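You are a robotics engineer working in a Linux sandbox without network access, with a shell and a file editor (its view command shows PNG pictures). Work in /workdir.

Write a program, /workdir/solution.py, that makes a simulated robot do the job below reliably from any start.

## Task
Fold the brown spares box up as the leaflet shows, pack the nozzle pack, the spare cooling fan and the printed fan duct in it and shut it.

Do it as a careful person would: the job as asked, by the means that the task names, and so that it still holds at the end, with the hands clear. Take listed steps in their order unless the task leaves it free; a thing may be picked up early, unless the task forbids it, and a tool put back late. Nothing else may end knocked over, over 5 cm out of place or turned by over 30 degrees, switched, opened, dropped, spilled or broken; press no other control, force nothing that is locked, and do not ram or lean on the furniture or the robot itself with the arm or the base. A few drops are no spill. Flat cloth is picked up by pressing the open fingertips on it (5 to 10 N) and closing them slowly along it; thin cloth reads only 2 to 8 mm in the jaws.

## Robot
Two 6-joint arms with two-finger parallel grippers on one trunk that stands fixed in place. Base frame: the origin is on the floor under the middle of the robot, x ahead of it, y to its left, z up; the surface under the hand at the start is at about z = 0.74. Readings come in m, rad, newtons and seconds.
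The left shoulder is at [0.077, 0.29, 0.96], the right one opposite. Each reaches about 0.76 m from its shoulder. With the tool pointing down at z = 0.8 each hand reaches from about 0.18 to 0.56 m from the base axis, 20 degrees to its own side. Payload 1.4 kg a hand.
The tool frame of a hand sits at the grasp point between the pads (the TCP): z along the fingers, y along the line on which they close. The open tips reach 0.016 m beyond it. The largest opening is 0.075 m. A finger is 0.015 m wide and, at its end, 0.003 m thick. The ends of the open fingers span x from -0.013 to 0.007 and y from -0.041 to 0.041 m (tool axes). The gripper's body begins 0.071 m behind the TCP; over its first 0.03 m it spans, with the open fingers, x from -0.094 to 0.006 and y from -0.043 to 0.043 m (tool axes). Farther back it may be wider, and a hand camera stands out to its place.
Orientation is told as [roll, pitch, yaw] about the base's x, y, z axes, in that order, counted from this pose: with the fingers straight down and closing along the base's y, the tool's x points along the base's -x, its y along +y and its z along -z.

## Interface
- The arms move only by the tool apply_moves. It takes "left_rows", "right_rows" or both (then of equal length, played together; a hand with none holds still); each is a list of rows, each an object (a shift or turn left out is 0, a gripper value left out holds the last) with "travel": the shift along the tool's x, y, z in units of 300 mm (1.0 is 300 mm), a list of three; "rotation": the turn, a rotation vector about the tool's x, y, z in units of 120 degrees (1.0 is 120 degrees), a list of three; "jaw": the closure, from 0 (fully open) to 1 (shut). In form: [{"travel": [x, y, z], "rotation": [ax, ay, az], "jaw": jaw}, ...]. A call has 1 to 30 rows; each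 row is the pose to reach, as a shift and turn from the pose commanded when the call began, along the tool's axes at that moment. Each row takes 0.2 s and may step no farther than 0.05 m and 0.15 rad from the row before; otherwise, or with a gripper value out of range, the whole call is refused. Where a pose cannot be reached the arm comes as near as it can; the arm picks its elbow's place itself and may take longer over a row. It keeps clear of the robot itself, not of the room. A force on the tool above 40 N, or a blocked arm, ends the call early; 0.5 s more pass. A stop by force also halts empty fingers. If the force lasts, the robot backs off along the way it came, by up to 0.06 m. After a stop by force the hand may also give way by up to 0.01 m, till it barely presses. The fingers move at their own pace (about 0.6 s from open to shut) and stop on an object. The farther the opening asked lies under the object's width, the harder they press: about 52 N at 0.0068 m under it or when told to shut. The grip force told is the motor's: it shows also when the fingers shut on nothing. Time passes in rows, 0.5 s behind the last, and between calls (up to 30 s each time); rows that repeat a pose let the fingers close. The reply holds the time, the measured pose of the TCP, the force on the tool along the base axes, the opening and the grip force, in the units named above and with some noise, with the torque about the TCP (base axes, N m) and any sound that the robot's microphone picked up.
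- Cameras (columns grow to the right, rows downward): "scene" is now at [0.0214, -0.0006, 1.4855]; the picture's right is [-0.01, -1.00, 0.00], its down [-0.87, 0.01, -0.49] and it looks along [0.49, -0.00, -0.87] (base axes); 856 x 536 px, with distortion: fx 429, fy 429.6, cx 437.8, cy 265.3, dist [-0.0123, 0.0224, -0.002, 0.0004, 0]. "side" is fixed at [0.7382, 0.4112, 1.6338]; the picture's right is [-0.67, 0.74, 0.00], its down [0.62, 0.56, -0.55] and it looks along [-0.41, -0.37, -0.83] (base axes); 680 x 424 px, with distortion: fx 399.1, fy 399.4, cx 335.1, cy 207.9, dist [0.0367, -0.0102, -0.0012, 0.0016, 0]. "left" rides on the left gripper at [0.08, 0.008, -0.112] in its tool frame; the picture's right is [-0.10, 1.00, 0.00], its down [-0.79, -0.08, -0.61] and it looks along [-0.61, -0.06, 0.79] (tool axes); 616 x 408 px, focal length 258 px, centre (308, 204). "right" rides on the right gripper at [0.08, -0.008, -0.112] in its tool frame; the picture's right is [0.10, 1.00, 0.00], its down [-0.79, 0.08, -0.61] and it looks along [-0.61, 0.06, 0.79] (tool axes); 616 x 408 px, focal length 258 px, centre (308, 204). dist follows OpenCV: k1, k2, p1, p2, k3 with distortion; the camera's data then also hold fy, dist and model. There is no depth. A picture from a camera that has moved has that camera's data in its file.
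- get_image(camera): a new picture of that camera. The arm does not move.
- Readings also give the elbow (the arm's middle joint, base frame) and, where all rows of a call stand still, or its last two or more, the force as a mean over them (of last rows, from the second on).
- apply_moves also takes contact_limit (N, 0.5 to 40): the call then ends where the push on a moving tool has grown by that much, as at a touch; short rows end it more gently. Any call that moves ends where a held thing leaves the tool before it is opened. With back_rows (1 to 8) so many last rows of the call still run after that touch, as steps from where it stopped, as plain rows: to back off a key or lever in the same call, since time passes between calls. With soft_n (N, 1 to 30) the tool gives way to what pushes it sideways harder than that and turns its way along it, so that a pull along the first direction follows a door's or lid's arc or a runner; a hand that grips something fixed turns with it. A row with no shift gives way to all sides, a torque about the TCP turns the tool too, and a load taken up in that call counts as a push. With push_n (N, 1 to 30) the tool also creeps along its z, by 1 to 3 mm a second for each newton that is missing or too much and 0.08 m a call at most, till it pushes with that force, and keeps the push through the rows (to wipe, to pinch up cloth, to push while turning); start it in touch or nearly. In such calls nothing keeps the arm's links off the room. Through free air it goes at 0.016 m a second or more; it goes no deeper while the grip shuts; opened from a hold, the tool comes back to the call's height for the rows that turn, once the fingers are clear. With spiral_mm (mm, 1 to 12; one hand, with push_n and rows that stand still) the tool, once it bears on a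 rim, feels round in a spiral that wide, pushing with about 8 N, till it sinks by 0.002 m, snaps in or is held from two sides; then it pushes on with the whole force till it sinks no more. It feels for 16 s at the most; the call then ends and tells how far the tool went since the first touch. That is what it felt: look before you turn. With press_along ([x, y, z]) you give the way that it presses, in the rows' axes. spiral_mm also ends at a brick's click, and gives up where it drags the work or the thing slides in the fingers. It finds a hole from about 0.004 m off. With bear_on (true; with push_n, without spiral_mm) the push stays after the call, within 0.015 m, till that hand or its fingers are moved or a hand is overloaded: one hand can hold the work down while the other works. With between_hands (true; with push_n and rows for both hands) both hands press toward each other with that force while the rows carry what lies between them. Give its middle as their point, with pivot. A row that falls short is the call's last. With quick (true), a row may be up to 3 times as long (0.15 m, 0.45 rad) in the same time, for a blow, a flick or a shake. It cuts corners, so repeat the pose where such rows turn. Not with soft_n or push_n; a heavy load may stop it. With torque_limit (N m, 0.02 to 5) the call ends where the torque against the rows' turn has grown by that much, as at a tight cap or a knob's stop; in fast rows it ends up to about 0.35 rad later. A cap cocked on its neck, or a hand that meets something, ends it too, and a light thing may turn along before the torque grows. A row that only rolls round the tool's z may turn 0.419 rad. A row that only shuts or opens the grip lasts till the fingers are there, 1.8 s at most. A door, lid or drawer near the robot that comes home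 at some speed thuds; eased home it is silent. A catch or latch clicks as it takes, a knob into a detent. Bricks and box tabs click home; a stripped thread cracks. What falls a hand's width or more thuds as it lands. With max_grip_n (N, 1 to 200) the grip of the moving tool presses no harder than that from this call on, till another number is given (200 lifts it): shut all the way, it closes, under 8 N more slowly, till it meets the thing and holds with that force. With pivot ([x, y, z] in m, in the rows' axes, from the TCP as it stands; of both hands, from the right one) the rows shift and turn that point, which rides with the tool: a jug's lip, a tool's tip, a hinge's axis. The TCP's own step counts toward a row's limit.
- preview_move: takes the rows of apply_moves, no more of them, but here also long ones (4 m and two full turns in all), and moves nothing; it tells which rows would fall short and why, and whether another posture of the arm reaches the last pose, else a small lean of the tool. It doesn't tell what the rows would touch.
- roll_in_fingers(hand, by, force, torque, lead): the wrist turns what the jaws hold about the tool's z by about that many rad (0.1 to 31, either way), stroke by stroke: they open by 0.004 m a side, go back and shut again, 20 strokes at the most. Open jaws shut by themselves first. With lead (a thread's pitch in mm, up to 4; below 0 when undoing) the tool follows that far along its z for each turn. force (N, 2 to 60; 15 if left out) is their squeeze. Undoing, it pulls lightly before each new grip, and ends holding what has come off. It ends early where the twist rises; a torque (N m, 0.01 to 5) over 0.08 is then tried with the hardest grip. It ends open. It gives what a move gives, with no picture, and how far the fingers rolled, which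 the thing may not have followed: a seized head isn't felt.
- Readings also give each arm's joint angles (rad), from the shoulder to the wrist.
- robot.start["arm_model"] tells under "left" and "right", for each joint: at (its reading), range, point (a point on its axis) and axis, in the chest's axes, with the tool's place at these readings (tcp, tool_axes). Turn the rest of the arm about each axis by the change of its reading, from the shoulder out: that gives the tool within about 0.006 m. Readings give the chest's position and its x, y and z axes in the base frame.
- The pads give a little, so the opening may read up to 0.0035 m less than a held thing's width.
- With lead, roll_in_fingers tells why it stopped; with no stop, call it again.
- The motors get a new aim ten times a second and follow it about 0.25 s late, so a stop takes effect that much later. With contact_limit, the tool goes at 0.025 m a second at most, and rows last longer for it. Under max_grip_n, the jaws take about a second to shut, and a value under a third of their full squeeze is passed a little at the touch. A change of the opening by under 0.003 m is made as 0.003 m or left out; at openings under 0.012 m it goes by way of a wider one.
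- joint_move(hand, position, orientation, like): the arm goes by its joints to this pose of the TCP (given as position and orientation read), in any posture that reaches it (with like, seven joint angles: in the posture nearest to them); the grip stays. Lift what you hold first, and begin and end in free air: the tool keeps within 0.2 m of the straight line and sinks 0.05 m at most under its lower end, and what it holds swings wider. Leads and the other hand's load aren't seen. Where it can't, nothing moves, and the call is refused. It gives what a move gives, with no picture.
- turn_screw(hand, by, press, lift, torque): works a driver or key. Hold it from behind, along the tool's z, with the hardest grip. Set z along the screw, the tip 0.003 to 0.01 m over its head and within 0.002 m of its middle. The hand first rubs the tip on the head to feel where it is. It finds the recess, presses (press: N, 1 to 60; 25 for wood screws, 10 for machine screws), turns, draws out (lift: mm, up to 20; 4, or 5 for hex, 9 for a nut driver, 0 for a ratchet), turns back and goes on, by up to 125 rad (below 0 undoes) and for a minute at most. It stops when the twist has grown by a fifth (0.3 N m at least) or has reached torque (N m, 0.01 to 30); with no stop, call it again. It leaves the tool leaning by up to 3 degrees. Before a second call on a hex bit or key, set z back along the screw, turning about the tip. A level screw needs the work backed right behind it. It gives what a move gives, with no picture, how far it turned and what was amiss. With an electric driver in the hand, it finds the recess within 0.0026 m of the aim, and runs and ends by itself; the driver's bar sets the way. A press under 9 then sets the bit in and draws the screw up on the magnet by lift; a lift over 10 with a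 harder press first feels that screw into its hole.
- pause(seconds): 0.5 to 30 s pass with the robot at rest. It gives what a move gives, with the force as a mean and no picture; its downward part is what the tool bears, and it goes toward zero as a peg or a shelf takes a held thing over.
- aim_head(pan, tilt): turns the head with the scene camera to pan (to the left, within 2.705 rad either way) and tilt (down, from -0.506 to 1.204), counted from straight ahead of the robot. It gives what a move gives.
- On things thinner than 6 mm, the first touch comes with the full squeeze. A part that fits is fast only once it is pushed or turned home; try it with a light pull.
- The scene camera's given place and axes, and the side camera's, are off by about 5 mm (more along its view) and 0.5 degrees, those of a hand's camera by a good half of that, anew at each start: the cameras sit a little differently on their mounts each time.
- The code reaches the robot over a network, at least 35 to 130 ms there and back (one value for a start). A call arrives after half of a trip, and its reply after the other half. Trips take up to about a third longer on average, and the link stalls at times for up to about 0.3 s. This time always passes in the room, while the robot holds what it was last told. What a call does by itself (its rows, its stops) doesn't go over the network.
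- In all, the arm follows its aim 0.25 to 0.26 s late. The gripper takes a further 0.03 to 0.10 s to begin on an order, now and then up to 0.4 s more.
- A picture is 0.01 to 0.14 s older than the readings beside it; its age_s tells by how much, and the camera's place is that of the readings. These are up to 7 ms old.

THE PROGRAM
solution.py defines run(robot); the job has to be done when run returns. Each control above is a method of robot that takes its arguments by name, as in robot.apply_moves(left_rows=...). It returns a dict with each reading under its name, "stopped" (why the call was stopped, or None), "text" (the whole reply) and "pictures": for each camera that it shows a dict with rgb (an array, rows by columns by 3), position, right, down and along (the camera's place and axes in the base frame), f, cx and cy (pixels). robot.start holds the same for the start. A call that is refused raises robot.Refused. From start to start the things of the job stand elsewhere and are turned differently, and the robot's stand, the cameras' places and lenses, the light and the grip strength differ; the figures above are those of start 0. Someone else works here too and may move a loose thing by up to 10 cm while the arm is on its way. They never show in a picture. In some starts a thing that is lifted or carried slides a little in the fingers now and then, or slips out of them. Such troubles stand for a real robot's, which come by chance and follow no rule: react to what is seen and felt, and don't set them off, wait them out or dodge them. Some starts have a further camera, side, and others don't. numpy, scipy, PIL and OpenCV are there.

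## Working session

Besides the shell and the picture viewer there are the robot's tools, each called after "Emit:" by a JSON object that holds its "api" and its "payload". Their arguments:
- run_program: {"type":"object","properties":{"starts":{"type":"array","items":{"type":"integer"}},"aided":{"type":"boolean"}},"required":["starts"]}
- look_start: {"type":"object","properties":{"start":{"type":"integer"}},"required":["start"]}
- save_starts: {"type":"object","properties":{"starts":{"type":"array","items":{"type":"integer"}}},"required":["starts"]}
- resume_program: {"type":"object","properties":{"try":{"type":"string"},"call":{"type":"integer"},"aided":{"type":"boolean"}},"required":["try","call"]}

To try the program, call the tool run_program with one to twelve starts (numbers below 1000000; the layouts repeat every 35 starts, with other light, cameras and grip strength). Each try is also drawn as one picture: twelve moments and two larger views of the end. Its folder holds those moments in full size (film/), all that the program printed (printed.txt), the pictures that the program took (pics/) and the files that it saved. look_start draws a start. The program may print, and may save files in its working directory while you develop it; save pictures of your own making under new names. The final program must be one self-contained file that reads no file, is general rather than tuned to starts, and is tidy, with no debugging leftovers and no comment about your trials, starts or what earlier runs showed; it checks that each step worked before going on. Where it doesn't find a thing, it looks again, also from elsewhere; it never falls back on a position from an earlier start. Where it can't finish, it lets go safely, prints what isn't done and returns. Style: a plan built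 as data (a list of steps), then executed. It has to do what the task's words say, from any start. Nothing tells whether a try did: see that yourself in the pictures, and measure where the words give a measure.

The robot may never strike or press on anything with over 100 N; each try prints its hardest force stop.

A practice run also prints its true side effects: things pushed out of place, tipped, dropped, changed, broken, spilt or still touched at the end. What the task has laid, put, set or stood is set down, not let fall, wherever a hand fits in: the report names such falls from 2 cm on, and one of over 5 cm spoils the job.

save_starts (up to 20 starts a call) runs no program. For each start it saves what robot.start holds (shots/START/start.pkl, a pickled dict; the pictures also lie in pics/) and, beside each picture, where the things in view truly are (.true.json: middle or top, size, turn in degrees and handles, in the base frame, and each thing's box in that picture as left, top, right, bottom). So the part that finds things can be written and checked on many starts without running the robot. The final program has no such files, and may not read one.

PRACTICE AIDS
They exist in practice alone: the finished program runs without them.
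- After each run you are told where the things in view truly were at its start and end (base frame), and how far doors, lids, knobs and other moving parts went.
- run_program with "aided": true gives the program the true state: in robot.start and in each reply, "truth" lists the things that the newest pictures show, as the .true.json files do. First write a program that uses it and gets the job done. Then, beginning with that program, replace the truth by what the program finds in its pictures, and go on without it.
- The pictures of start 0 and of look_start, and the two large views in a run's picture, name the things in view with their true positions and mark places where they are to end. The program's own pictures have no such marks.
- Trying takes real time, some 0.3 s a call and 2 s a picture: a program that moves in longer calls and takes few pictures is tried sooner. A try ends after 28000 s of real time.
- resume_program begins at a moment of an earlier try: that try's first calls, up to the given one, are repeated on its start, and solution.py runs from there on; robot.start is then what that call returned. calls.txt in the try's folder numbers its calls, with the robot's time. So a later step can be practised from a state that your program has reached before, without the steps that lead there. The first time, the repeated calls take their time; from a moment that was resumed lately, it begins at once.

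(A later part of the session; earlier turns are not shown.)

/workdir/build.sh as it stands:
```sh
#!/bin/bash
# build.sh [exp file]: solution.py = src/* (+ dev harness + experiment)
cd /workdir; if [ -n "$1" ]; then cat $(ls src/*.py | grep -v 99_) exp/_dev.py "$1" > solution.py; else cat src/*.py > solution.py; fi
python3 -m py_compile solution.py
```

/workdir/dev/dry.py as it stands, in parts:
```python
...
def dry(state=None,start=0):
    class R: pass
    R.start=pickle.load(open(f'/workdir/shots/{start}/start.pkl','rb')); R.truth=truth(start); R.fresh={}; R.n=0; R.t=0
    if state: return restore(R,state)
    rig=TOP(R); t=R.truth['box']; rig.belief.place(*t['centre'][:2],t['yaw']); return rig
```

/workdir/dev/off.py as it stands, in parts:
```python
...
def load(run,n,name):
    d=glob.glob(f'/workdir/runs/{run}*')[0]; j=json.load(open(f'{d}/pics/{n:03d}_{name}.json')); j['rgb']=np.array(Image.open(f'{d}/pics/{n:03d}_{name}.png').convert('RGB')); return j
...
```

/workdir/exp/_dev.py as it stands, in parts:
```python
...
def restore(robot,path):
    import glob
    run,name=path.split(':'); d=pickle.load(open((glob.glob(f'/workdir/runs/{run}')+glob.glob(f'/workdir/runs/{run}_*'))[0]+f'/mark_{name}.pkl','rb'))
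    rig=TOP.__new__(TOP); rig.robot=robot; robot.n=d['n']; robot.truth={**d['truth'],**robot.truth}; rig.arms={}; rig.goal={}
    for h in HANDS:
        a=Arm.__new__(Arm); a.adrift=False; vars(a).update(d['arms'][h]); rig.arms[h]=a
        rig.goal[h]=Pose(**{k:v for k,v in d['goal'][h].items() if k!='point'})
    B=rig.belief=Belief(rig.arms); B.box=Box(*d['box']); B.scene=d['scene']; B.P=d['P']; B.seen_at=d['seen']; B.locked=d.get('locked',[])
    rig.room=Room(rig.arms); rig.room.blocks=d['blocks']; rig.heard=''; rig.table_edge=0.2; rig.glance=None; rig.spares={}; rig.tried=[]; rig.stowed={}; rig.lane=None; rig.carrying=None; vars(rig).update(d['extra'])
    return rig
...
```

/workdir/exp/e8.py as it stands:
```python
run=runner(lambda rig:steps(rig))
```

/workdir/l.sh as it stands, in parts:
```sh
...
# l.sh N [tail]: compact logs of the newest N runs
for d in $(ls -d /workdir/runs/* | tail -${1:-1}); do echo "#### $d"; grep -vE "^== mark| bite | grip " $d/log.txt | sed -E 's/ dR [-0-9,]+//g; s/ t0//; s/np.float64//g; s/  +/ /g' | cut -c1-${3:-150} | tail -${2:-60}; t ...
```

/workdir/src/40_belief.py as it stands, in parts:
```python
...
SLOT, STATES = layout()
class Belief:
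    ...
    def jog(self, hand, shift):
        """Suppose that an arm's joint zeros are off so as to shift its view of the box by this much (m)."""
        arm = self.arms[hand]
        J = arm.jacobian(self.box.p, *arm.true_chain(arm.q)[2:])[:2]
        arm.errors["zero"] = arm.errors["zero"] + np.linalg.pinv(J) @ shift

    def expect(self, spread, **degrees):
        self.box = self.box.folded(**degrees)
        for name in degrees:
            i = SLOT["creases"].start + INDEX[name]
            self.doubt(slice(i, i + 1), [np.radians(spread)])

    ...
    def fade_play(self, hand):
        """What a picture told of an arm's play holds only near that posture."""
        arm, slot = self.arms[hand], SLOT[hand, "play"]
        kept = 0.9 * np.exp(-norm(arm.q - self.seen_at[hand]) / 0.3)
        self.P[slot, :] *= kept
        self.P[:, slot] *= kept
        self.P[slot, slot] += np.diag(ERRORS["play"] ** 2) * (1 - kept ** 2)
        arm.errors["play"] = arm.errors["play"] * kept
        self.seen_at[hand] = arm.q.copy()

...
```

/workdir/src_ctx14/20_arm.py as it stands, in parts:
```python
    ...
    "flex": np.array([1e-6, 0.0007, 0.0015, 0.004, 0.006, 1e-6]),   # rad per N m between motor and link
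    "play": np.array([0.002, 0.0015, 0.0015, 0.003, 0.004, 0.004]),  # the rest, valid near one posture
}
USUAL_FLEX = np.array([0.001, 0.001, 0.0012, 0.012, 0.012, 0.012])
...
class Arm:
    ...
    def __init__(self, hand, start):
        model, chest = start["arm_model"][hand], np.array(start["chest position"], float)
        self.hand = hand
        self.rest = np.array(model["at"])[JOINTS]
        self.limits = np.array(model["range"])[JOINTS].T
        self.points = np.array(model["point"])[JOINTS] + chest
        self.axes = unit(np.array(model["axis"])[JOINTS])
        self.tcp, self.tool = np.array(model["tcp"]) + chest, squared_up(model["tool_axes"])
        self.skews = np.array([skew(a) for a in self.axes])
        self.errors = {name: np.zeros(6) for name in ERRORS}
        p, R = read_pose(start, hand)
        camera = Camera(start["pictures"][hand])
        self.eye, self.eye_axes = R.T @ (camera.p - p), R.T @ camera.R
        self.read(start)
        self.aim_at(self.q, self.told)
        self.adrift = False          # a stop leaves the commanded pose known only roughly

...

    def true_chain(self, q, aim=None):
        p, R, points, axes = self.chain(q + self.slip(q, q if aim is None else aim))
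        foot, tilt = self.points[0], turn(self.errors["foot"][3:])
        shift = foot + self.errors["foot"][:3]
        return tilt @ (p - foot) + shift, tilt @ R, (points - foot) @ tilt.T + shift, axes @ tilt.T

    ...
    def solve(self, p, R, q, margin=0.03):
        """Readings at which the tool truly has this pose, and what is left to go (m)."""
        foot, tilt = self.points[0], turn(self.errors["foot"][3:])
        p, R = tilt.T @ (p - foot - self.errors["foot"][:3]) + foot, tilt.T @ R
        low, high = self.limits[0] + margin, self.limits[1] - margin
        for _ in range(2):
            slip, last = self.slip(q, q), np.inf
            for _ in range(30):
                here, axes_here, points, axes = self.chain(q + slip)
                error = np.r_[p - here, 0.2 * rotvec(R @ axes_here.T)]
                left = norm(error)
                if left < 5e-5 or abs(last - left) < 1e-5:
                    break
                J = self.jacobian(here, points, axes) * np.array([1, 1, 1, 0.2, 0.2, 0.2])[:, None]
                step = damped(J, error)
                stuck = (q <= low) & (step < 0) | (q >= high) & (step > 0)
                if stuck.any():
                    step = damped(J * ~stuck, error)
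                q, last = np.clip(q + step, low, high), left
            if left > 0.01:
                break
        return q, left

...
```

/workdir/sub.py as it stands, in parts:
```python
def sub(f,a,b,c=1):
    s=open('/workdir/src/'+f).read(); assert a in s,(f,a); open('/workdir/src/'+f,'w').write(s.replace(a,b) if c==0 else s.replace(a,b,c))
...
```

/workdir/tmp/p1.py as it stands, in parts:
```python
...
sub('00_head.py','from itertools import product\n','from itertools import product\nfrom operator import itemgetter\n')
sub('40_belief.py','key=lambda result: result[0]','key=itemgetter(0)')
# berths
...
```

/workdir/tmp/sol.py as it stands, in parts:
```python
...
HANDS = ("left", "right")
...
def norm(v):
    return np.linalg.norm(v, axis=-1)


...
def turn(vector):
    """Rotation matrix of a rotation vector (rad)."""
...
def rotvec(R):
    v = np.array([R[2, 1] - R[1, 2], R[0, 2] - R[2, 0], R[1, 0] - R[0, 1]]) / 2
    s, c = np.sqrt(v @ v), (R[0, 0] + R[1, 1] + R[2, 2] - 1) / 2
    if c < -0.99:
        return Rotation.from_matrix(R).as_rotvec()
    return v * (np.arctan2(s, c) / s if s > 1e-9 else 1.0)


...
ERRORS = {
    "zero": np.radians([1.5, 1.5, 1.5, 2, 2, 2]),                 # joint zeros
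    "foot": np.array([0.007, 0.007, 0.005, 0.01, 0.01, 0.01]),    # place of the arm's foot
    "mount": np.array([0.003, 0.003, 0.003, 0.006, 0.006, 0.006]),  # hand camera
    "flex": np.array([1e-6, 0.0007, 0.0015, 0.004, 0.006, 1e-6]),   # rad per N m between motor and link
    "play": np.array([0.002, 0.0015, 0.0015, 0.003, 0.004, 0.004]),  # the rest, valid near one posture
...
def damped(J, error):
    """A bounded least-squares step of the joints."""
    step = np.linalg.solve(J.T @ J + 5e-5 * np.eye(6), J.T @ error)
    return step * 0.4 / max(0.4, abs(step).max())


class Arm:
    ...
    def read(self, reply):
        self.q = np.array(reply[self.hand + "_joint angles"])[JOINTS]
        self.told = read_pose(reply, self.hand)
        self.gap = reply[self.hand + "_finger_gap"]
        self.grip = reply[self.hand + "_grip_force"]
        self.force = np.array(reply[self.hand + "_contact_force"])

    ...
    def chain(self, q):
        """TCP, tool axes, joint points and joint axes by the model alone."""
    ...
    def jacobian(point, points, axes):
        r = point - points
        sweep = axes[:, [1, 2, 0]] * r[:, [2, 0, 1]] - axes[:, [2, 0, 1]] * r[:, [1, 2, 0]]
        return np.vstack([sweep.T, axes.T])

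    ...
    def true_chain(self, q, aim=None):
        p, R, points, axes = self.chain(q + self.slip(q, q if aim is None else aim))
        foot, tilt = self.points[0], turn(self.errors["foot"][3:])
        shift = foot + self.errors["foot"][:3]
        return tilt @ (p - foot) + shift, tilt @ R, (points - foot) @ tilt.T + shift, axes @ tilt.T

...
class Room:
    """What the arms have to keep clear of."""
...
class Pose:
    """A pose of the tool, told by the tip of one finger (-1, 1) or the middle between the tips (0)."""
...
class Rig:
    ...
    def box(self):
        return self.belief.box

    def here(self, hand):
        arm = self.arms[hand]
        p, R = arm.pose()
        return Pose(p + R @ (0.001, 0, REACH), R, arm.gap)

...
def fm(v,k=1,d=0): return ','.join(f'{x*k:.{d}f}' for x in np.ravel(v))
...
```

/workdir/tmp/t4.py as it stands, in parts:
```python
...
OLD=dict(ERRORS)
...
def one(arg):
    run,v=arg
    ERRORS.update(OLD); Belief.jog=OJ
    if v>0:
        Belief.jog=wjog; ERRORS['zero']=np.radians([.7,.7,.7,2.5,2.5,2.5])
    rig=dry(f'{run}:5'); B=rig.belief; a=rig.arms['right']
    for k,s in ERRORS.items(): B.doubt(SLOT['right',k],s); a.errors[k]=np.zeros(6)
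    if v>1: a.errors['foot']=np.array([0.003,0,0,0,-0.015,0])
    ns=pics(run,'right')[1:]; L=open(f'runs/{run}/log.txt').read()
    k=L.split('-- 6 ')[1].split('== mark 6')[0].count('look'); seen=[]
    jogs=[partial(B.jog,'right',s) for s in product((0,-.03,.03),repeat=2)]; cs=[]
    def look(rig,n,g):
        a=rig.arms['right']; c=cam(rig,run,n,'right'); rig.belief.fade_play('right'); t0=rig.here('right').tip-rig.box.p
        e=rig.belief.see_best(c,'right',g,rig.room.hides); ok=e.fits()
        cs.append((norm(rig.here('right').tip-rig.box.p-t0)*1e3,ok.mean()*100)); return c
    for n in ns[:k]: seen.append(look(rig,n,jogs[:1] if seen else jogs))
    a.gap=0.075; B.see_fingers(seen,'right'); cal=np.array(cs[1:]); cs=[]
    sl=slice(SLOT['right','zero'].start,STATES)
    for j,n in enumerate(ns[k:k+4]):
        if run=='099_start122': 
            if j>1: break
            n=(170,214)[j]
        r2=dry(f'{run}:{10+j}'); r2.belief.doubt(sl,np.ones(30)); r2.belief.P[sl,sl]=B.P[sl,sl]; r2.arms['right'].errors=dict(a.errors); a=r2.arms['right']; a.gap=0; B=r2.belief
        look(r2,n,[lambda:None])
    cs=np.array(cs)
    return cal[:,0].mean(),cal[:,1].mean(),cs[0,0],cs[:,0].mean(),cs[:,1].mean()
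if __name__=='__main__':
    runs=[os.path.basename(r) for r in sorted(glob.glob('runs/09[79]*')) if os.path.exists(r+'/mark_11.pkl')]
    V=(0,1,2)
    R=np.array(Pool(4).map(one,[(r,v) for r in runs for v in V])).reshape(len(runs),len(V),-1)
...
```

```bash
cd /workdir && ./build.sh exp/e8.py; cat > tmp/t6.py <<'E'
import sys; sys.path.insert(0,'dev')
from off import *
out=pickle.load(open('tmp/100_start122.pkl','rb')); rig=dry('099_start122:6'); a=rig.arms['right']
rows=[]; m=a.errors['mount']; print(m, rig.box.p, rig.box.yaw)
sh=np.array([0.405,0.208,0.7415])-rig.box.p
for i,(q,aim,p,Rc,*o) in enumerate(out):
    R=Rc@a.eye_axes.T@turn(m[3:]).T; t=p+sh-R@(a.eye+m[:3]); u=q.copy()
    for _ in range(30):
        h,A,pts,ax=a.chain(u); u=u+damped(a.jacobian(h,pts,ax),np.r_[t-h,rotvec(R@A.T)])
    t0,R0,pts,ax=a.chain(q)
    rows.append((round(q[1],2),i,fm(q,1,2),'dq',fm(u-q,1e3),'tcp',fm(t-t0,1e3),'res',fm(o[3],1e3),'elbow',fm(pts[2],1e3),'wrist',fm(pts[3],1e3)))
for r in sorted(rows): print(*r[1:])
E
python3 tmp/t6.py
```

```text
[ 0.00036032  0.00395392  0.00140049  0.003424   -0.00125184  0.00429151] [0.41469923 0.20848919 0.74132177] 0.7174317985543998
12 0.87,0.34,1.90,0.53,1.57,1.22 dq 82,-70,91,-148,84,66 tcp -11,21,11 res -5,1,-3 elbow 130,-218,1209 wrist 277,-42,1103
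31 1.09,0.38,1.70,0.82,1.89,-0.46 dq 85,-42,51,-107,75,81 tcp -16,24,8 res -5,2,-1 elbow 115,-195,1205 wrist 227,21,1137
30 0.87,0.39,1.76,0.64,1.61,-1.14 dq 74,-69,89,-140,76,66 tcp -11,19,13 res -5,1,-2 elbow 138,-207,1204 wrist 291,-26,1118
35 0.73,0.42,1.85,0.46,1.28,-1.58 dq 71,-79,101,-154,80,60 tcp -10,17,16 res -4,2,-1 elbow 155,-214,1201 wrist 323,-63,1089
1 1.10,0.48,1.65,0.74,1.76,-0.53 dq 86,-42,60,-125,78,76 tcp -17,25,8 res -6,1,-2 elbow 124,-175,1195 wrist 233,39,1116
29 0.87,0.50,1.48,0.76,1.43,-1.26 dq 74,-73,96,-145,81,58 tcp -13,20,15 res -6,1,1 elbow 155,-188,1192 wrist 315,2,1150
21 0.73,0.56,1.29,1.12,1.22,0.18 dq 65,-101,147,-192,64,63 tcp -8,19,0 res -7,-1,0 elbow 180,-193,1183 wrist 368,-25,1172
32 0.72,0.59,1.60,0.74,1.30,-1.43 dq 65,-83,116,-167,67,59 tcp -7,18,11 res -4,2,0 elbow 185,-190,1179 wrist 361,-34,1085
7 0.79,0.61,1.31,1.07,1.44,0.04 dq 65,-94,146,-185,65,66 tcp -8,20,0 res -6,-2,-1 elbow 181,-178,1176 wrist 358,-1,1146
33 0.71,0.61,1.40,0.91,1.16,0.98 dq 59,-99,145,-192,69,60 tcp -9,16,3 res -4,-1,1 elbow 191,-189,1176 wrist 379,-28,1124
0 1.12,0.62,1.55,0.71,1.89,-0.96 dq 77,-36,55,-115,77,75 tcp -17,23,10 res -6,3,-1 elbow 135,-144,1175 wrist 238,69,1087
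13 0.81,0.65,1.38,1.04,1.15,-0.27 dq 68,-89,132,-193,64,69 tcp -9,20,-1 res -5,0,1 elbow 183,-169,1170 wrist 352,10,1114
6 0.92,0.68,1.43,0.84,1.74,1.08 dq 66,-70,107,-152,70,64 tcp -9,22,7 res -4,0,1 elbow 174,-152,1165 wrist 320,38,1089
14 0.87,0.71,1.08,1.19,1.76,-1.03 dq 67,-84,128,-154,62,64 tcp -12,22,9 res -8,0,1 elbow 184,-152,1160 wrist 346,41,1165
27 0.95,0.72,1.18,1.03,1.48,0.69 dq 74,-79,129,-178,76,63 tcp -13,24,2 res -8,-0,-0 elbow 173,-142,1159 wrist 319,62,1136
16 0.85,0.74,1.36,0.84,1.78,-0.26 dq 61,-75,120,-159,63,61 tcp -9,20,6 res -5,1,1 elbow 190,-151,1155 wrist 349,31,1083
5 0.87,0.75,1.10,1.10,1.91,-0.97 dq 66,-79,120,-143,58,61 tcp -14,22,11 res -5,-0,2 elbow 189,-146,1153 wrist 351,47,1143
4 1.01,0.79,1.10,1.19,1.59,-1.00 dq 74,-64,106,-156,63,67 tcp -14,25,4 res -6,0,1 elbow 171,-125,1146 wrist 306,88,1127
17 0.97,0.79,1.04,0.99,1.53,-1.02 dq 66,-74,117,-159,75,57 tcp -13,22,12 res -7,1,3 elbow 177,-129,1145 wrist 319,80,1140
26 0.99,0.80,1.11,1.34,1.75,-0.47 dq 73,-71,121,-168,52,76 tcp -13,25,-4 res -9,1,-0 elbow 175,-126,1144 wrist 314,84,1119
18 0.78,0.82,0.95,1.35,1.57,-0.06 dq 56,-100,170,-196,56,55 tcp -4,21,-2 res -4,-1,-0 elbow 213,-150,1139 wrist 393,26,1149
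20 0.84,0.87,0.95,1.14,1.34,1.46 dq 57,-96,173,-204,70,51 tcp -8,19,1 res -3,-2,-1 elbow 209,-136,1130 wrist 378,52,1127
15 0.78,0.90,0.91,1.11,1.28,0.68 dq 44,-90,164,-204,62,40 tcp -1,18,-0 res 3,-3,-1 elbow 222,-141,1123 wrist 402,36,1124
25 0.82,0.90,0.99,1.20,1.42,-0.47 dq 52,-87,153,-190,56,52 tcp -4,20,-1 res -2,-1,1 elbow 215,-135,1124 wrist 388,48,1104
23 0.66,0.91,0.96,1.31,1.26,-0.99 dq 39,-84,154,-197,49,41 tcp 4,16,-4 res 3,-2,-0 elbow 240,-160,1122 wrist 439,-5,1106
8 0.84,0.94,0.77,0.95,1.61,-1.57 dq 41,-115,237,-238,60,51 tcp -8,13,8 res -1,-8,-8 elbow 217,-127,1115 wrist 385,59,1139
19 0.99,0.96,0.93,1.02,1.47,-1.43 dq 65,-76,134,-175,71,60 tcp -14,23,10 res -7,2,3 elbow 189,-101,1110 wrist 326,110,1088
34 0.85,0.96,0.79,1.27,1.62,0.24 dq 43,-86,162,-194,56,46 tcp -0,21,-1 res 1,-2,-1 elbow 215,-122,1111 wrist 381,68,1126
11 0.94,0.98,0.89,1.16,2.02,-0.66 dq 63,-91,161,-169,57,64 tcp -15,22,6 res -7,-0,2 elbow 201,-107,1107 wrist 350,97,1093
2 0.83,0.99,0.73,1.21,1.83,-0.94 dq 41,-70,135,-168,53,40 tcp -1,20,6 res 6,-2,-1 elbow 223,-123,1106 wrist 393,61,1129
3 1.05,1.01,0.83,1.22,1.78,-1.21 dq 68,-75,136,-165,63,68 tcp -16,24,7 res -7,-1,2 elbow 182,-89,1100 wrist 309,129,1091
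10 0.86,1.01,0.80,1.34,1.17,0.16 dq 44,-86,172,-217,58,45 tcp -1,19,-10 res 4,-3,-2 elbow 220,-116,1100 wrist 385,74,1100
22 1.08,1.03,0.81,1.11,1.89,1.94 dq 66,-84,155,-174,73,62 tcp -15,23,11 res -9,-2,1 elbow 176,-83,1096 wrist 294,140,1089
9 0.91,1.06,0.78,0.96,1.31,0.63 dq 37,-78,161,-203,66,35 tcp -0,19,1 res 5,-2,-2 elbow 214,-103,1089 wrist 369,97,1083
24 0.84,1.09,0.64,1.03,1.19,1.08 dq 26,-81,176,-213,61,28 tcp 5,16,-1 res 10,-3,-4 elbow 229,-111,1082 wrist 397,77,1102
28 1.04,1.12,0.65,1.32,2.08,-0.48 dq 54,-79,152,-167,55,61 tcp -12,22,3 res -2,-1,1 elbow 190,-78,1076 wrist 317,139,1088
```

```bash
cd /workdir && cat > tmp/t7.py <<'E'
import sys; sys.path.insert(0,'dev')
from off import *
from scipy.optimize import least_squares
np.set_printoptions(precision=1,suppress=True,linewidth=200)
out=pickle.load(open('tmp/100_start122.pkl','rb')); rig=dry('099_start122:6'); a=rig.arms['right']; out=[o for i,o in enumerate(out) if i!=8]
K=['zero','foot','mount','flex']; a.errors['play']*=0
def res(x,w):
    for i,k in enumerate(K): a.errors[k]=x[6*i:6*i+6]
    r=[]
    for q,aim,p,Rc,*o in out:
        t,R=a.true_chain(q,aim)[:2]; m=a.errors['mount']
        r.append(np.r_[(p-t-R@(a.eye+m[:3]))/0.001,rotvec(Rc@(R@turn(m[3:])@a.eye_axes).T)/0.003])
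    return np.r_[np.ravel(r),x/np.hstack([ERRORS[k] for k in K])/w]
for w in (1,10):
    s=least_squares(res,np.hstack([a.errors[k] for k in K]),args=(w,),x_scale=np.hstack([ERRORS[k] for k in K]))
    r=s.fun[:-24].reshape(-1,6); print(w,s.x.reshape(4,6)*1e3,'rms',r.std(0)); print(r[:,0])
E
python3 tmp/t7.py
```

```text
1 [[   8.   -14.2   19.5 -142.7   43.1   15.1]
 [ -16.5    3.4   -0.4   11.2  -21.3    1.2]
 [  -1.2    2.6   -1.7    0.4   -3.2   -0.8]
 [  -0.     1.5    0.2   -4.     2.3   -0. ]] rms [4.1 1.4 1.4 0.8 1.  0.9]
[-1.4 -2.  10.7 -2.3 -2.3  0.4 -1.3 -3.5  6.1  5.3 -3.  -2.  -3.3 -2.3  5.1 -1.6 -2.3 -0.7 -3.1 -0.3 -3.6 -4.7  6.5 11.9  0.4 -5.  -5.7  2.  -0.6 -0.1 -1.1  0.1 -1.9  4.3  0.6]
10 [[   8.   -12.6   22.  -143.8   42.6   15.2]
 [ -16.2    3.9   -0.4   15.5  -25.3    1.2]
 [  -1.2    2.6   -1.8    0.3   -3.1   -0.8]
 [  -0.     1.8    0.2   -4.5    5.1   -0. ]] rms [4.1 1.5 1.4 0.8 1.  0.9]
[-1.4 -1.9 10.6 -2.4 -2.3  0.4 -1.3 -3.4  6.   5.3 -3.  -1.9 -3.2 -2.3  5.1 -1.5 -2.3 -0.7 -3.1 -0.3 -3.5 -4.7  6.5 11.8  0.4 -5.  -5.7  2.  -0.6  0.  -1.   0.2 -1.8  4.3  0.7]
```

```bash
cd /workdir && cat > tmp/t3.py <<'E'
import pickle,glob,re,numpy as np
D={}
for f in sorted(glob.glob('runs/0[89]*/mark_6.pkl')):
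    L=open(f.replace('mark_6.pkl','log.txt')).read()
    if '-- 1 ' not in L: continue
    d=pickle.load(open(f,'rb')); s=f.split('start')[1].split('/')[0]
    for h in ('left','right'):
        c=np.array([[float(x) for x in m] for m in re.findall(r'look \d+ %s \d+/\d+ (-?\d+),(-?\d+),(-?\d+)'%h[0],L)])
        k=L.split('-- %d '%(1 if h=='left' else 6))[1].split('== mark')[0].count('look')
        z=np.degrees(d['arms'][h]['errors']['zero']); n=np.linalg.norm(c,axis=1)
        D[s,h]=(round(n[1:k+4*(h=='right')].mean(),1),s,h[0],round(n[0]),np.round(z).astype(int).tolist(),round(z[1:4].sum(),1),L.count('SETBACK'),'ALL DONE' in L)
R=sorted(D.values())[::-1]; print(len(R),np.percentile([r[0] for r in R],[25,50,75,90]))
for r in R[:16]: print(*r)
print([ (r[0],r[5]) for r in R[16:] if abs(r[5])>4])
E
python3 tmp/t3.py | sed 's/np.float64//g'
```

```text
156 [2.1  2.5  3.   3.85]
10.7 124 r 22 [0, 3, -5, 6, 2, -2] 4.8 0 True
9.8 89 r 22 [0, -1, 1, 4, 2, -3] 3.6 0 True
7.2 122 r 33 [1, -1, 1, -10, 3, 1] -8.7 6 False
6.1 87 r 35 [0, 0, 1, -9, 3, 0] -8.3 4 True
5.1 52 r 31 [1, 0, 1, -9, 3, 1] -8.2 0 True
4.6 85 r 16 [1, 0, 0, -3, 0, 0] -3.2 0 True
4.6 114 r 18 [-1, 0, -1, 5, -1, 0] 4.1 1 True
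4.4 120 r 20 [1, 0, -1, -3, -1, -1] -3.1 4 True
4.3 126 r 19 [-1, -1, 0, 3, 2, -2] 2.5 0 True
4.3 125 r 18 [0, -1, 0, -5, 1, 1] -5.1 0 True
4.2 73 r 9 [-1, 0, 0, 1, 1, -1] 0.8 0 True
4.1 114 l 9 [0, 0, 0, 1, -1, 3] 0.7 1 True
4.0 79 r 21 [-1, 0, -1, 5, -1, 0] 4.2 0 True
4.0 74 l 7 [1, 0, 0, 2, 2, 0] 2.7 1 True
3.9 137 l 13 [-1, 1, -4, 7, -1, -1] 4.5 0 True
3.9 133 r 19 [-1, 0, 0, 3, -1, -4] 3.1 0 True
[((3.5), (4.3)), ((3.4), (-5.2)), ((2.6), (-5.0)), ((2.2), (-4.2)), ((2.1), (-4.3)), ((2.1), (-4.4)), ((1.7), (-5.1)), ((1.6), (-4.1))]
```

```bash
cd /workdir && cp -r src src_ctx15a && cat > tmp/p.py <<'E'
from sub import *
sub('20_arm.py','''    "play": np.array([0.002, 0.0015, 0.0015, 0.003, 0.004, 0.004]),  # the rest, valid near one posture
''','''    "play": np.array([0.002, 0.0015, 0.0015, 0.003, 0.004, 0.004]),  # the rest of the joints', near one posture
    "stray": np.array([0.001, 0.001, 0.0006, 1e-6, 1e-6, 1e-6]),    # the rest of the hand's place, near one posture
''')
sub('20_arm.py','''        self.errors = {name: np.zeros(6) for name in ERRORS}
''','''        self.errors = {name: np.zeros(6) for name in ERRORS}
        self.spreads = dict(ERRORS)
''')
sub('20_arm.py','''        shift = foot + self.errors["foot"][:3]
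''','''        shift = foot + self.shift()
''')
sub('20_arm.py','''(p - foot - self.errors["foot"][:3])''','''(p - foot - self.shift())''')
sub('20_arm.py','''    def true_chain(self''','''    def shift(self):
        return (self.errors["foot"] + self.errors["stray"])[:3]

    def true_chain(self''')
sub('40_belief.py','''        arm, slot = self.arms[hand], SLOT[hand, "play"]
        kept = 0.9 * np.exp(-norm(arm.q - self.seen_at[hand]) / 0.3)
        self.P[slot, :] *= kept
        self.P[:, slot] *= kept
        self.P[slot, slot] += np.diag(ERRORS["play"] ** 2) * (1 - kept ** 2)
        arm.errors["play"] = arm.errors["play"] * kept
''','''        arm = self.arms[hand]
        kept = 0.9 * np.exp(-norm(arm.q - self.seen_at[hand]) / 0.3)
        for name in ("play", "stray"):
            slot = SLOT[hand, name]
            self.P[slot, :] *= kept
            self.P[:, slot] *= kept
            self.P[slot, slot] += np.diag(arm.spreads[name] ** 2) * (1 - kept ** 2)
            arm.errors[name] = arm.errors[name] * kept
''')
E
PYTHONPATH=. python3 tmp/p.py
python3 - <<'E'
s=open('exp/_dev.py').read()
s=s.replace("""        rig.goal[h]=Pose(**{k""","""        a.errors.setdefault('stray',np.zeros(6)); vars(a).setdefault('spreads',dict(ERRORS))
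        rig.goal[h]=Pose(**{k""")
s=s.replace("""    rig.room=Room(rig.arms); rig.room.blocks=d""","""    if len(B.P)<STATES:
        keep=[i for i in range(STATES) if not any(i in range(STATES)[SLOT[h,'stray']] for h in HANDS)]; P=np.eye(STATES)*1e-12; P[np.ix_(keep,keep)]=B.P; B.P=P
    rig.room=Room(rig.arms); rig.room.blocks=d""")
open('exp/_dev.py','w').write(s)
s=open('tmp/t4.py').read()
s=s.replace("    if v>0:\n","    if 1:\n").replace("if v>1: a.errors","a.spreads['stray']=OLD['stray']*v+1e-7; a.errors").replace("np.ones(30)","np.ones(36)").replace("r2.arms['right'].errors=dict(a.errors);","r2.arms['right'].errors=dict(a.errors); r2.arms['right'].spreads=a.spreads;").replace("V=(0,1,2)","V=(0,1,5)")
s=s.replace("ok.mean()*100));","ok.mean()*100,(rig.here('right').tip-rig.box.p)[2]*1e3));").replace("cs[:,1].mean()\n","cs[:,1].mean(),cs[:,2].mean()\n")
open('tmp/t4.py','w').write(s)
E
./build.sh exp/e8.py; python3 tmp/t4.py | egrep '^(12[2346]|13[036]|\[| \[)'
```

```text
123 [ 1.9 85.2  5.1  3.7 72.1 40.1] [ 1.9 85.2  5.1  3.7 72.1 40.1] [ 1.9 85.2  5.1  3.7 72.1 40.1]
124 [11.5 72.8 16.  10.2 64.8 42.4] [11.5 72.8 16.  10.2 64.8 42.4] [11.5 72.8 16.  10.2 64.8 42.4]
126 [ 3.8 83.6  3.7  5.5 61.6 41.6] [ 3.8 83.6  3.7  5.5 61.6 41.6] [ 3.8 83.6  3.7  5.5 61.6 41.6]
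130 [ 3.8 79.9  6.9  3.6 72.3 42.4] [ 3.8 79.9  6.9  3.6 72.3 42.4] [ 3.8 79.9  6.9  3.6 72.3 42.4]
133 [ 3.2 83.5  3.4  4.2 70.1 41.3] [ 3.2 83.5  3.4  4.2 70.1 41.3] [ 3.2 83.5  3.4  4.2 70.1 41.3]
122 [ 5.9 73.7 20.9 19.5 59.7 42. ] [ 5.9 73.7 20.9 19.5 59.7 42. ] [ 5.9 73.7 20.9 19.5 59.7 42. ]
136 [ 1.9 85.1  4.4  4.1 70.4 40.5] [ 1.9 85.1  4.4  4.1 70.4 40.5] [ 1.9 85.1  4.4  4.1 70.4 40.5]
[[ 2.8 80.9  4.7  4.6 69.5 41.2]
 [ 2.8 80.9  4.7  4.6 69.5 41.2]
 [ 2.8 80.9  4.7  4.6 69.5 41.2]]
```

```bash
cd /workdir && diff -r src src_ctx15a; wc -l src/*.py; cat tmp/t4.py
```

```text
diff -r src/20_arm.py src_ctx15a/20_arm.py
14,15c14
<     "play": np.array([0.002, 0.0015, 0.0015, 0.003, 0.004, 0.004]),  # the rest of the joints', near one posture
<     "stray": np.array([0.001, 0.001, 0.0006, 1e-6, 1e-6, 1e-6]),    # the rest of the hand's place, near one posture
---
>     "play": np.array([0.002, 0.0015, 0.0015, 0.003, 0.004, 0.004]),  # the rest, valid near one posture
41d39
<         self.spreads = dict(ERRORS)
114,116d111
<     def shift(self):
<         return (self.errors["foot"] + self.errors["stray"])[:3]
< 
120c115
<         shift = foot + self.shift()
---
>         shift = foot + self.errors["foot"][:3]
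129c124
<         p, R = tilt.T @ (p - foot - self.shift()) + foot, tilt.T @ R
---
>         p, R = tilt.T @ (p - foot - self.errors["foot"][:3]) + foot, tilt.T @ R
diff -r src/40_belief.py src_ctx15a/40_belief.py
94c94
<         arm = self.arms[hand]
---
>         arm, slot = self.arms[hand], SLOT[hand, "play"]
96,101c96,99
<         for name in ("play", "stray"):
<             slot = SLOT[hand, name]
<             self.P[slot, :] *= kept
<             self.P[:, slot] *= kept
<             self.P[slot, slot] += np.diag(arm.spreads[name] ** 2) * (1 - kept ** 2)
<             arm.errors[name] = arm.errors[name] * kept
---
>         self.P[slot, :] *= kept
>         self.P[:, slot] *= kept
>         self.P[slot, slot] += np.diag(ERRORS["play"] ** 2) * (1 - kept ** 2)
>         arm.errors["play"] = arm.errors["play"] * kept
    83 src/00_head.py
   167 src/10_box.py
   159 src/20_arm.py
   156 src/30_vision.py
   244 src/40_belief.py
   123 src/45_room.py
   127 src/47_find.py
   269 src/50_rig.py
   167 src/55_survey.py
   625 src/60_fold.py
   197 src/70_pack.py
   159 src/90_plan.py
     8 src/99_run.py
  2484 total
import os; os.environ['OMP_NUM_THREADS']=os.environ['OPENBLAS_NUM_THREADS']='1'
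import sys; sys.path.insert(0,'dev')
from off import *
from multiprocessing import Pool
np.set_printoptions(precision=1,suppress=True,linewidth=200)
OLD=dict(ERRORS)
def wjog(self,hand,shift):
    arm=self.arms[hand]; s=ERRORS['zero']
    J=arm.jacobian(self.box.p,*arm.true_chain(arm.q)[2:])[:2]*s
    arm.errors['zero']=arm.errors['zero']+s*(np.linalg.pinv(J)@shift)
OJ=Belief.jog
def one(arg):
    run,v=arg
    ERRORS.update(OLD); Belief.jog=OJ
    if 1:
        Belief.jog=wjog; ERRORS['zero']=np.radians([.7,.7,.7,2.5,2.5,2.5])
    rig=dry(f'{run}:5'); B=rig.belief; a=rig.arms['right']
    for k,s in ERRORS.items(): B.doubt(SLOT['right',k],s); a.errors[k]=np.zeros(6)
    a.spreads['stray']=OLD['stray']*v+1e-7; a.errors['foot']=np.array([0.003,0,0,0,-0.015,0])
    ns=pics(run,'right')[1:]; L=open(f'runs/{run}/log.txt').read()
    k=L.split('-- 6 ')[1].split('== mark 6')[0].count('look'); seen=[]
    jogs=[partial(B.jog,'right',s) for s in product((0,-.03,.03),repeat=2)]; cs=[]
    def look(rig,n,g):
        a=rig.arms['right']; c=cam(rig,run,n,'right'); rig.belief.fade_play('right'); t0=rig.here('right').tip-rig.box.p
        e=rig.belief.see_best(c,'right',g,rig.room.hides); ok=e.fits()
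        cs.append((norm(rig.here('right').tip-rig.box.p-t0)*1e3,ok.mean()*100,(rig.here('right').tip-rig.box.p)[2]*1e3)); return c
    for n in ns[:k]: seen.append(look(rig,n,jogs[:1] if seen else jogs))
    a.gap=0.075; B.see_fingers(seen,'right'); cal=np.array(cs[1:]); cs=[]
    sl=slice(SLOT['right','zero'].start,STATES)
    for j,n in enumerate(ns[k:k+4]):
        if run=='099_start122': 
            if j>1: break
            n=(170,214)[j]
        r2=dry(f'{run}:{10+j}'); r2.belief.doubt(sl,np.ones(36)); r2.belief.P[sl,sl]=B.P[sl,sl]; r2.arms['right'].errors=dict(a.errors); r2.arms['right'].spreads=a.spreads; a=r2.arms['right']; a.gap=0; B=r2.belief
        look(r2,n,[lambda:None])
    cs=np.array(cs)
    return cal[:,0].mean(),cal[:,1].mean(),cs[0,0],cs[:,0].mean(),cs[:,1].mean(),cs[:,2].mean()
if __name__=='__main__':
    runs=[os.path.basename(r) for r in sorted(glob.glob('runs/09[79]*')) if os.path.exists(r+'/mark_11.pkl')]
    V=(0,1,5)
    R=np.array(Pool(4).map(one,[(r,v) for r in runs for v in V])).reshape(len(runs),len(V),-1)
    for r,x in zip(runs,R): print(r[-3:],*x)
    print(R.mean(0))
```

```bash
cd /workdir && cat src/40_belief.py
```

```text
# ---------------------------------------------------------------- what is known of box, arms and cameras

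def layout():
    sizes = [("box", 6), ("creases", len(NAMES)), ("scene", 6)]
    sizes += [((hand, name), 6) for hand in HANDS for name in ERRORS]
    ends = np.cumsum([size for _, size in sizes])
    return {key: slice(end - size, end) for (key, size), end in zip(sizes, ends)}, ends[-1]


SLOT, STATES = layout()


class Belief:
    """A Kalman filter over the box's pose and creases and the errors of arms and cameras."""

    def __init__(self, arms):
        self.arms = arms
        self.box = Box([0.4, 0, TABLE + CARD / 2], np.eye(3), np.zeros(len(NAMES)))
        self.P = np.eye(STATES) * 1e-12
        self.locked = []      # creases that can no longer move
        self.forget_scene()
        for hand in HANDS:
            for name, spread in ERRORS.items():
                self.doubt(SLOT[hand, name], spread)
        self.seen_at = {hand: arms[hand].q.copy() for hand in HANDS}

    def doubt(self, slot, spread):
        """Forget these states but for the given spread."""
        self.P[slot, :] = self.P[:, slot] = 0
        self.P[slot, slot] = np.diag(np.square(spread) + 1e-12)

    def forget_scene(self):
        self.scene = np.zeros(6)
        self.doubt(SLOT["scene"], [0.005, 0.005, 0.007, 0.009, 0.009, 0.009])

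    def place(self, x, y, yaw, shift=0.008, twist=2.0):
        """The box lies on the table about here."""
        self.box = Box([x, y, TABLE + CARD / 2], about(Z, yaw), self.box.angles)
        self.doubt(SLOT["box"], [shift, shift, 0.0003, 0.002, 0.002, np.radians(twist)])

    def loosen(self, shift, twist, bend=2):
        """The box may have slid (m, degrees), and its raised panels may have been nudged (degrees)."""
        self.P[SLOT["box"], SLOT["box"]] += np.diag([shift, shift, 0, 0, 0, np.radians(twist)]) ** 2
        raised = [abs(self.box[name]) > 6 and name not in self.locked for name in NAMES]
        self.P[SLOT["creases"], SLOT["creases"]] += np.diag(np.radians(bend) * np.array(raised)) ** 2

    def distrust_arms(self):
        """What was learnt of the arms' errors may be partly wrong."""
        for hand, (name, spread) in product(HANDS, ERRORS.items()):
            self.P[SLOT[hand, name], SLOT[hand, name]] += np.diag(np.square(0.1 * spread))

    def jog(self, hand, shift):
        """Suppose that an arm's joint zeros are off so as to shift its view of the box by this much (m)."""
        arm = self.arms[hand]
        J = arm.jacobian(self.box.p, *arm.true_chain(arm.q)[2:])[:2]
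        arm.errors["zero"] = arm.errors["zero"] + np.linalg.pinv(J) @ shift

    def expect(self, spread, **degrees):
        self.box = self.box.folded(**degrees)
        for name in degrees:
            i = SLOT["creases"].start + INDEX[name]
            self.doubt(slice(i, i + 1), [np.radians(spread)])

    def lock(self, *names):
        """These creases are held square from now on."""
        self.expect(0.3, **dict.fromkeys(names, 89.7))
        self.locked += names

    def unsettle(self, *names):
        """These creases are about to be bent, and may end at any angle."""
        self.expect(30, **{name: self.box[name] for name in names})

    def spread(self, name):
        i = SLOT["creases"].start + INDEX[name]
        return np.degrees(np.sqrt(self.P[i, i]))

    def snapshot(self):
        return self.box, self.scene, {hand: dict(arm.errors) for hand, arm in self.arms.items()}, self.P.copy()

    def go_back(self, snapshot):
        self.shift_from(snapshot, np.zeros(STATES))
        self.P = snapshot[3].copy()

    def shift_from(self, snapshot, dx):
        box, scene, errors, _ = snapshot
        move = dx[SLOT["box"]]
        self.box = Box(box.p + move[:3], turn(move[3:]) @ box.R, box.angles + dx[SLOT["creases"]])
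        self.scene = scene + dx[SLOT["scene"]]
        for hand, arm in self.arms.items():
            arm.errors = {name: errors[hand][name] + dx[SLOT[hand, name]] for name in ERRORS}

    def fade_play(self, hand):
        """What a picture told of an arm's play holds only near that posture."""
        arm = self.arms[hand]
        kept = 0.9 * np.exp(-norm(arm.q - self.seen_at[hand]) / 0.3)
        for name in ("play", "stray"):
            slot = SLOT[hand, name]
            self.P[slot, :] *= kept
            self.P[:, slot] *= kept
            self.P[slot, slot] += np.diag(arm.spreads[name] ** 2) * (1 - kept ** 2)
            arm.errors[name] = arm.errors[name] * kept
        self.seen_at[hand] = arm.q.copy()

    def set_camera(self, camera, name):
        """Put the camera where it truly is; return how it moves with each state."""
        J = np.zeros((6, STATES))
        if name not in HANDS:
            camera.p, camera.R = camera.told[0] + self.scene[:3], turn(self.scene[3:]) @ camera.told[1]
            J[:, SLOT["scene"]] = np.eye(6)
            return J
        arm = self.arms[name]
        p, R, points, axes = arm.true_chain(arm.q, arm.aim)
        mount = arm.errors["mount"]
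        camera.p, camera.R = p + R @ (arm.eye + mount[:3]), R @ turn(mount[3:]) @ arm.eye_axes
        joints = arm.jacobian(camera.p, points, axes)
        J[:, SLOT[name, "zero"]] = J[:, SLOT[name, "play"]] = joints
        J[:, SLOT[name, "flex"]] = joints * arm.load(arm.q, arm.aim)
        J[:, SLOT[name, "mount"]] = np.kron(np.eye(2), R)
        J[:, SLOT[name, "foot"]] = np.block([[np.eye(3), -skew(camera.p - points[0])], [np.zeros((3, 3)), np.eye(3)]])
        return J

    def box_rows(self, edges, camera_moves):
        """Pixels that each edge point moves outward per unit of each state."""
        box, pull, points = self.box, edges.pull, edges.points
        H = -np.c_[pull, np.cross(points - edges.camera.p, pull)] @ camera_moves
        H[:, SLOT["box"]] += np.c_[pull, np.cross(points - box.p, pull)]
        for i in range(1, len(NAMES)):
            pivot, axis = box.turns[i] @ PIVOT[i] + box.shifts[i], box.turns[i] @ AXIS[i]
            H[:, SLOT["creases"].start + i] = np.cross(points - pivot, pull) @ axis * CARRIES[i, edges.panel]
        return H

    def refine(self, measure, radii):
        """Fit the states to what measure(radius, P) finds, searching ever more narrowly."""
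        start, dx, P = self.snapshot(), np.zeros(STATES), self.P
        prior = np.linalg.inv(self.P)
        for radius in radii:
            H, offsets, noise, searched = measure(radius, self.P)
            found = np.isfinite(offsets)
            H, offsets, noise, step = H[found], offsets[found], noise[found], np.zeros(STATES)
            for _ in range(5):
                weight = 1 / (1 + ((offsets - H @ step) / np.maximum(0.7, searched[found] / 4)) ** 2) / noise ** 2
                P = np.linalg.inv(H.T * weight @ H + prior)
                step = P @ (H.T * weight @ offsets - prior @ dx)
            dx = dx + step
            self.shift_from(start, dx)
        self.P = (P + P.T) / 2

    def see_box(self, camera, name, hidden=None):
        """Take in a picture; return the box's edges in it."""
        def measure(radius, P):
            camera_moves = self.set_camera(camera, name)
            edges = Edges(camera, self.box, hidden)
            if len(edges.uv) == 0:
                return np.zeros((0, STATES)), np.zeros(0), np.zeros(0), np.zeros(0)
            H = self.box_rows(edges, camera_moves)
            searched = np.clip(2.5 * np.sqrt((H @ P * H).sum(1)), 3, radius)
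            return H, edges.offsets(searched), np.where(edges.on_card, 2.0, 1.0), searched

        self.refine(measure, (40, 28, 20, 14, 9, 6, 4, 3, 3) if name in HANDS else (12, 9, 6, 4, 3, 3))
        self.set_camera(camera, name)
        return Edges(camera, self.box, hidden)

    def see_best(self, camera, name, guesses, hidden):
        """Take in a picture under that one of several guesses which it bears out best."""
        start, results = self.snapshot(), []
        for guess in guesses:
            self.go_back(start)
            guess()
            edges = self.see_box(camera, name, hidden)
            results.append((merit(edges.fits()), self.snapshot(), edges))
        _, best, edges = max(results, key=itemgetter(0))
        self.go_back(best)
        return edges

    def reseat(self, edges, name, hidden):
        """Where a picture fits poorly, try whether the box has been shifted."""
        def shifted(x, y):
            self.loosen(0.006, 3)
            self.box = Box(self.box.p + (x, y, 0), self.box.R, self.box.angles)

        fits, start = edges.fits(), self.snapshot()
        if fits.sum() < 0.62 * len(fits):
            shifts = [partial(shifted, *shift) for shift in ((0, 0), (0.01, 0), (-0.01, 0), (0, 0.01), (0, -0.01))]
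            moved = self.see_best(edges.camera, name, shifts, hidden)
            if merit(moved.fits()) > merit(fits) + 0.15 * len(fits):
                log('    reseat',fits.sum(),moved.fits().sum(),fm(self.box.p-start[0].p,1e3))
                return moved
            self.go_back(start)
            self.set_camera(edges.camera, name)
        return edges

    def mend(self, edges, name, hidden, suspects):
        """Try the suspect panel, or those of several that the picture does not bear out, at all other angles."""
        def own(edges):
            return edges.fits()[edges.panel == INDEX[crease]]

        def share(edges):
            return (own(edges).sum() + 2) / (len(own(edges)) + 4)

        for crease in suspects:
            if crease in self.locked or len(suspects) > 1 and share(edges) > 0.3:
                continue
            start = self.snapshot()
            self.set_camera(edges.camera, name)
            boxes = [self.box.folded(**{crease: angle}) for angle in range(-50, 121, 5)]
            boxes = [box for box in boxes if box.corners(crease)[:, 2].min() > TABLE - 0.002]
            angle = max(boxes or [self.box], key=lambda box: merit(Edges(edges.camera, box, hidden).fits(4.5)))[crease]
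            if abs(angle - self.box[crease]) > 7:
                self.loosen(0.001, 0.5, 3)
                self.expect(4, **{crease: angle})
                mended = self.see_box(edges.camera, name, hidden)
                gain = merit(mended.fits()) - merit(edges.fits())
                own_gain = merit(own(mended)) - merit(own(edges))
                more = mended.fits().sum() - edges.fits().sum()
                if share(mended) > 0.55 and more > 6 and gain > max(0, 24 - own_gain):
                    log('    mend',crease,f'{start[0][crease]:.0f}>{self.box[crease]:.0f} share {share(mended):.2f} gain',gain)
                    edges = mended
                else:
                    self.go_back(start)
                    self.set_camera(edges.camera, name)
        return edges

    def see_fingers(self, pictures, hand):
        """The open fingertips show how the hand's camera sits on its mount; they stand out in the pictures' mean."""
        arm, camera = self.arms[hand], pictures[-1]
        camera.image = np.mean([picture.image for picture in pictures], 0)
        tips, along = finger_edges(arm.gap)

        def measure(radius, _):
            self.set_camera(camera, hand)
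            p, R = arm.pose()
            points = tips @ R.T + p
            uv, normal, pull = camera.across(points, along @ R.T, unit(np.cross(points - camera.p, along @ R.T)))
            steps, rgb = camera.profiles(uv, normal, radius + 2)
            light, searched = rgb.sum(-1), np.full(len(uv), radius)
            slope = light[:, 2:] - light[:, :-2]
            H = np.zeros((len(uv), STATES))
            H[:, SLOT[hand, "mount"]] = -np.c_[pull @ R, np.cross(points - camera.p, pull) @ R]
            offsets = best_peaks(steps[1:-1], slope, slope / (light[:, :-2] + 60), searched, 0.2)
            return H, offsets, np.full(len(uv), 0.8), searched

        self.refine(measure, (20, 14, 9, 5, 3, 3))
```

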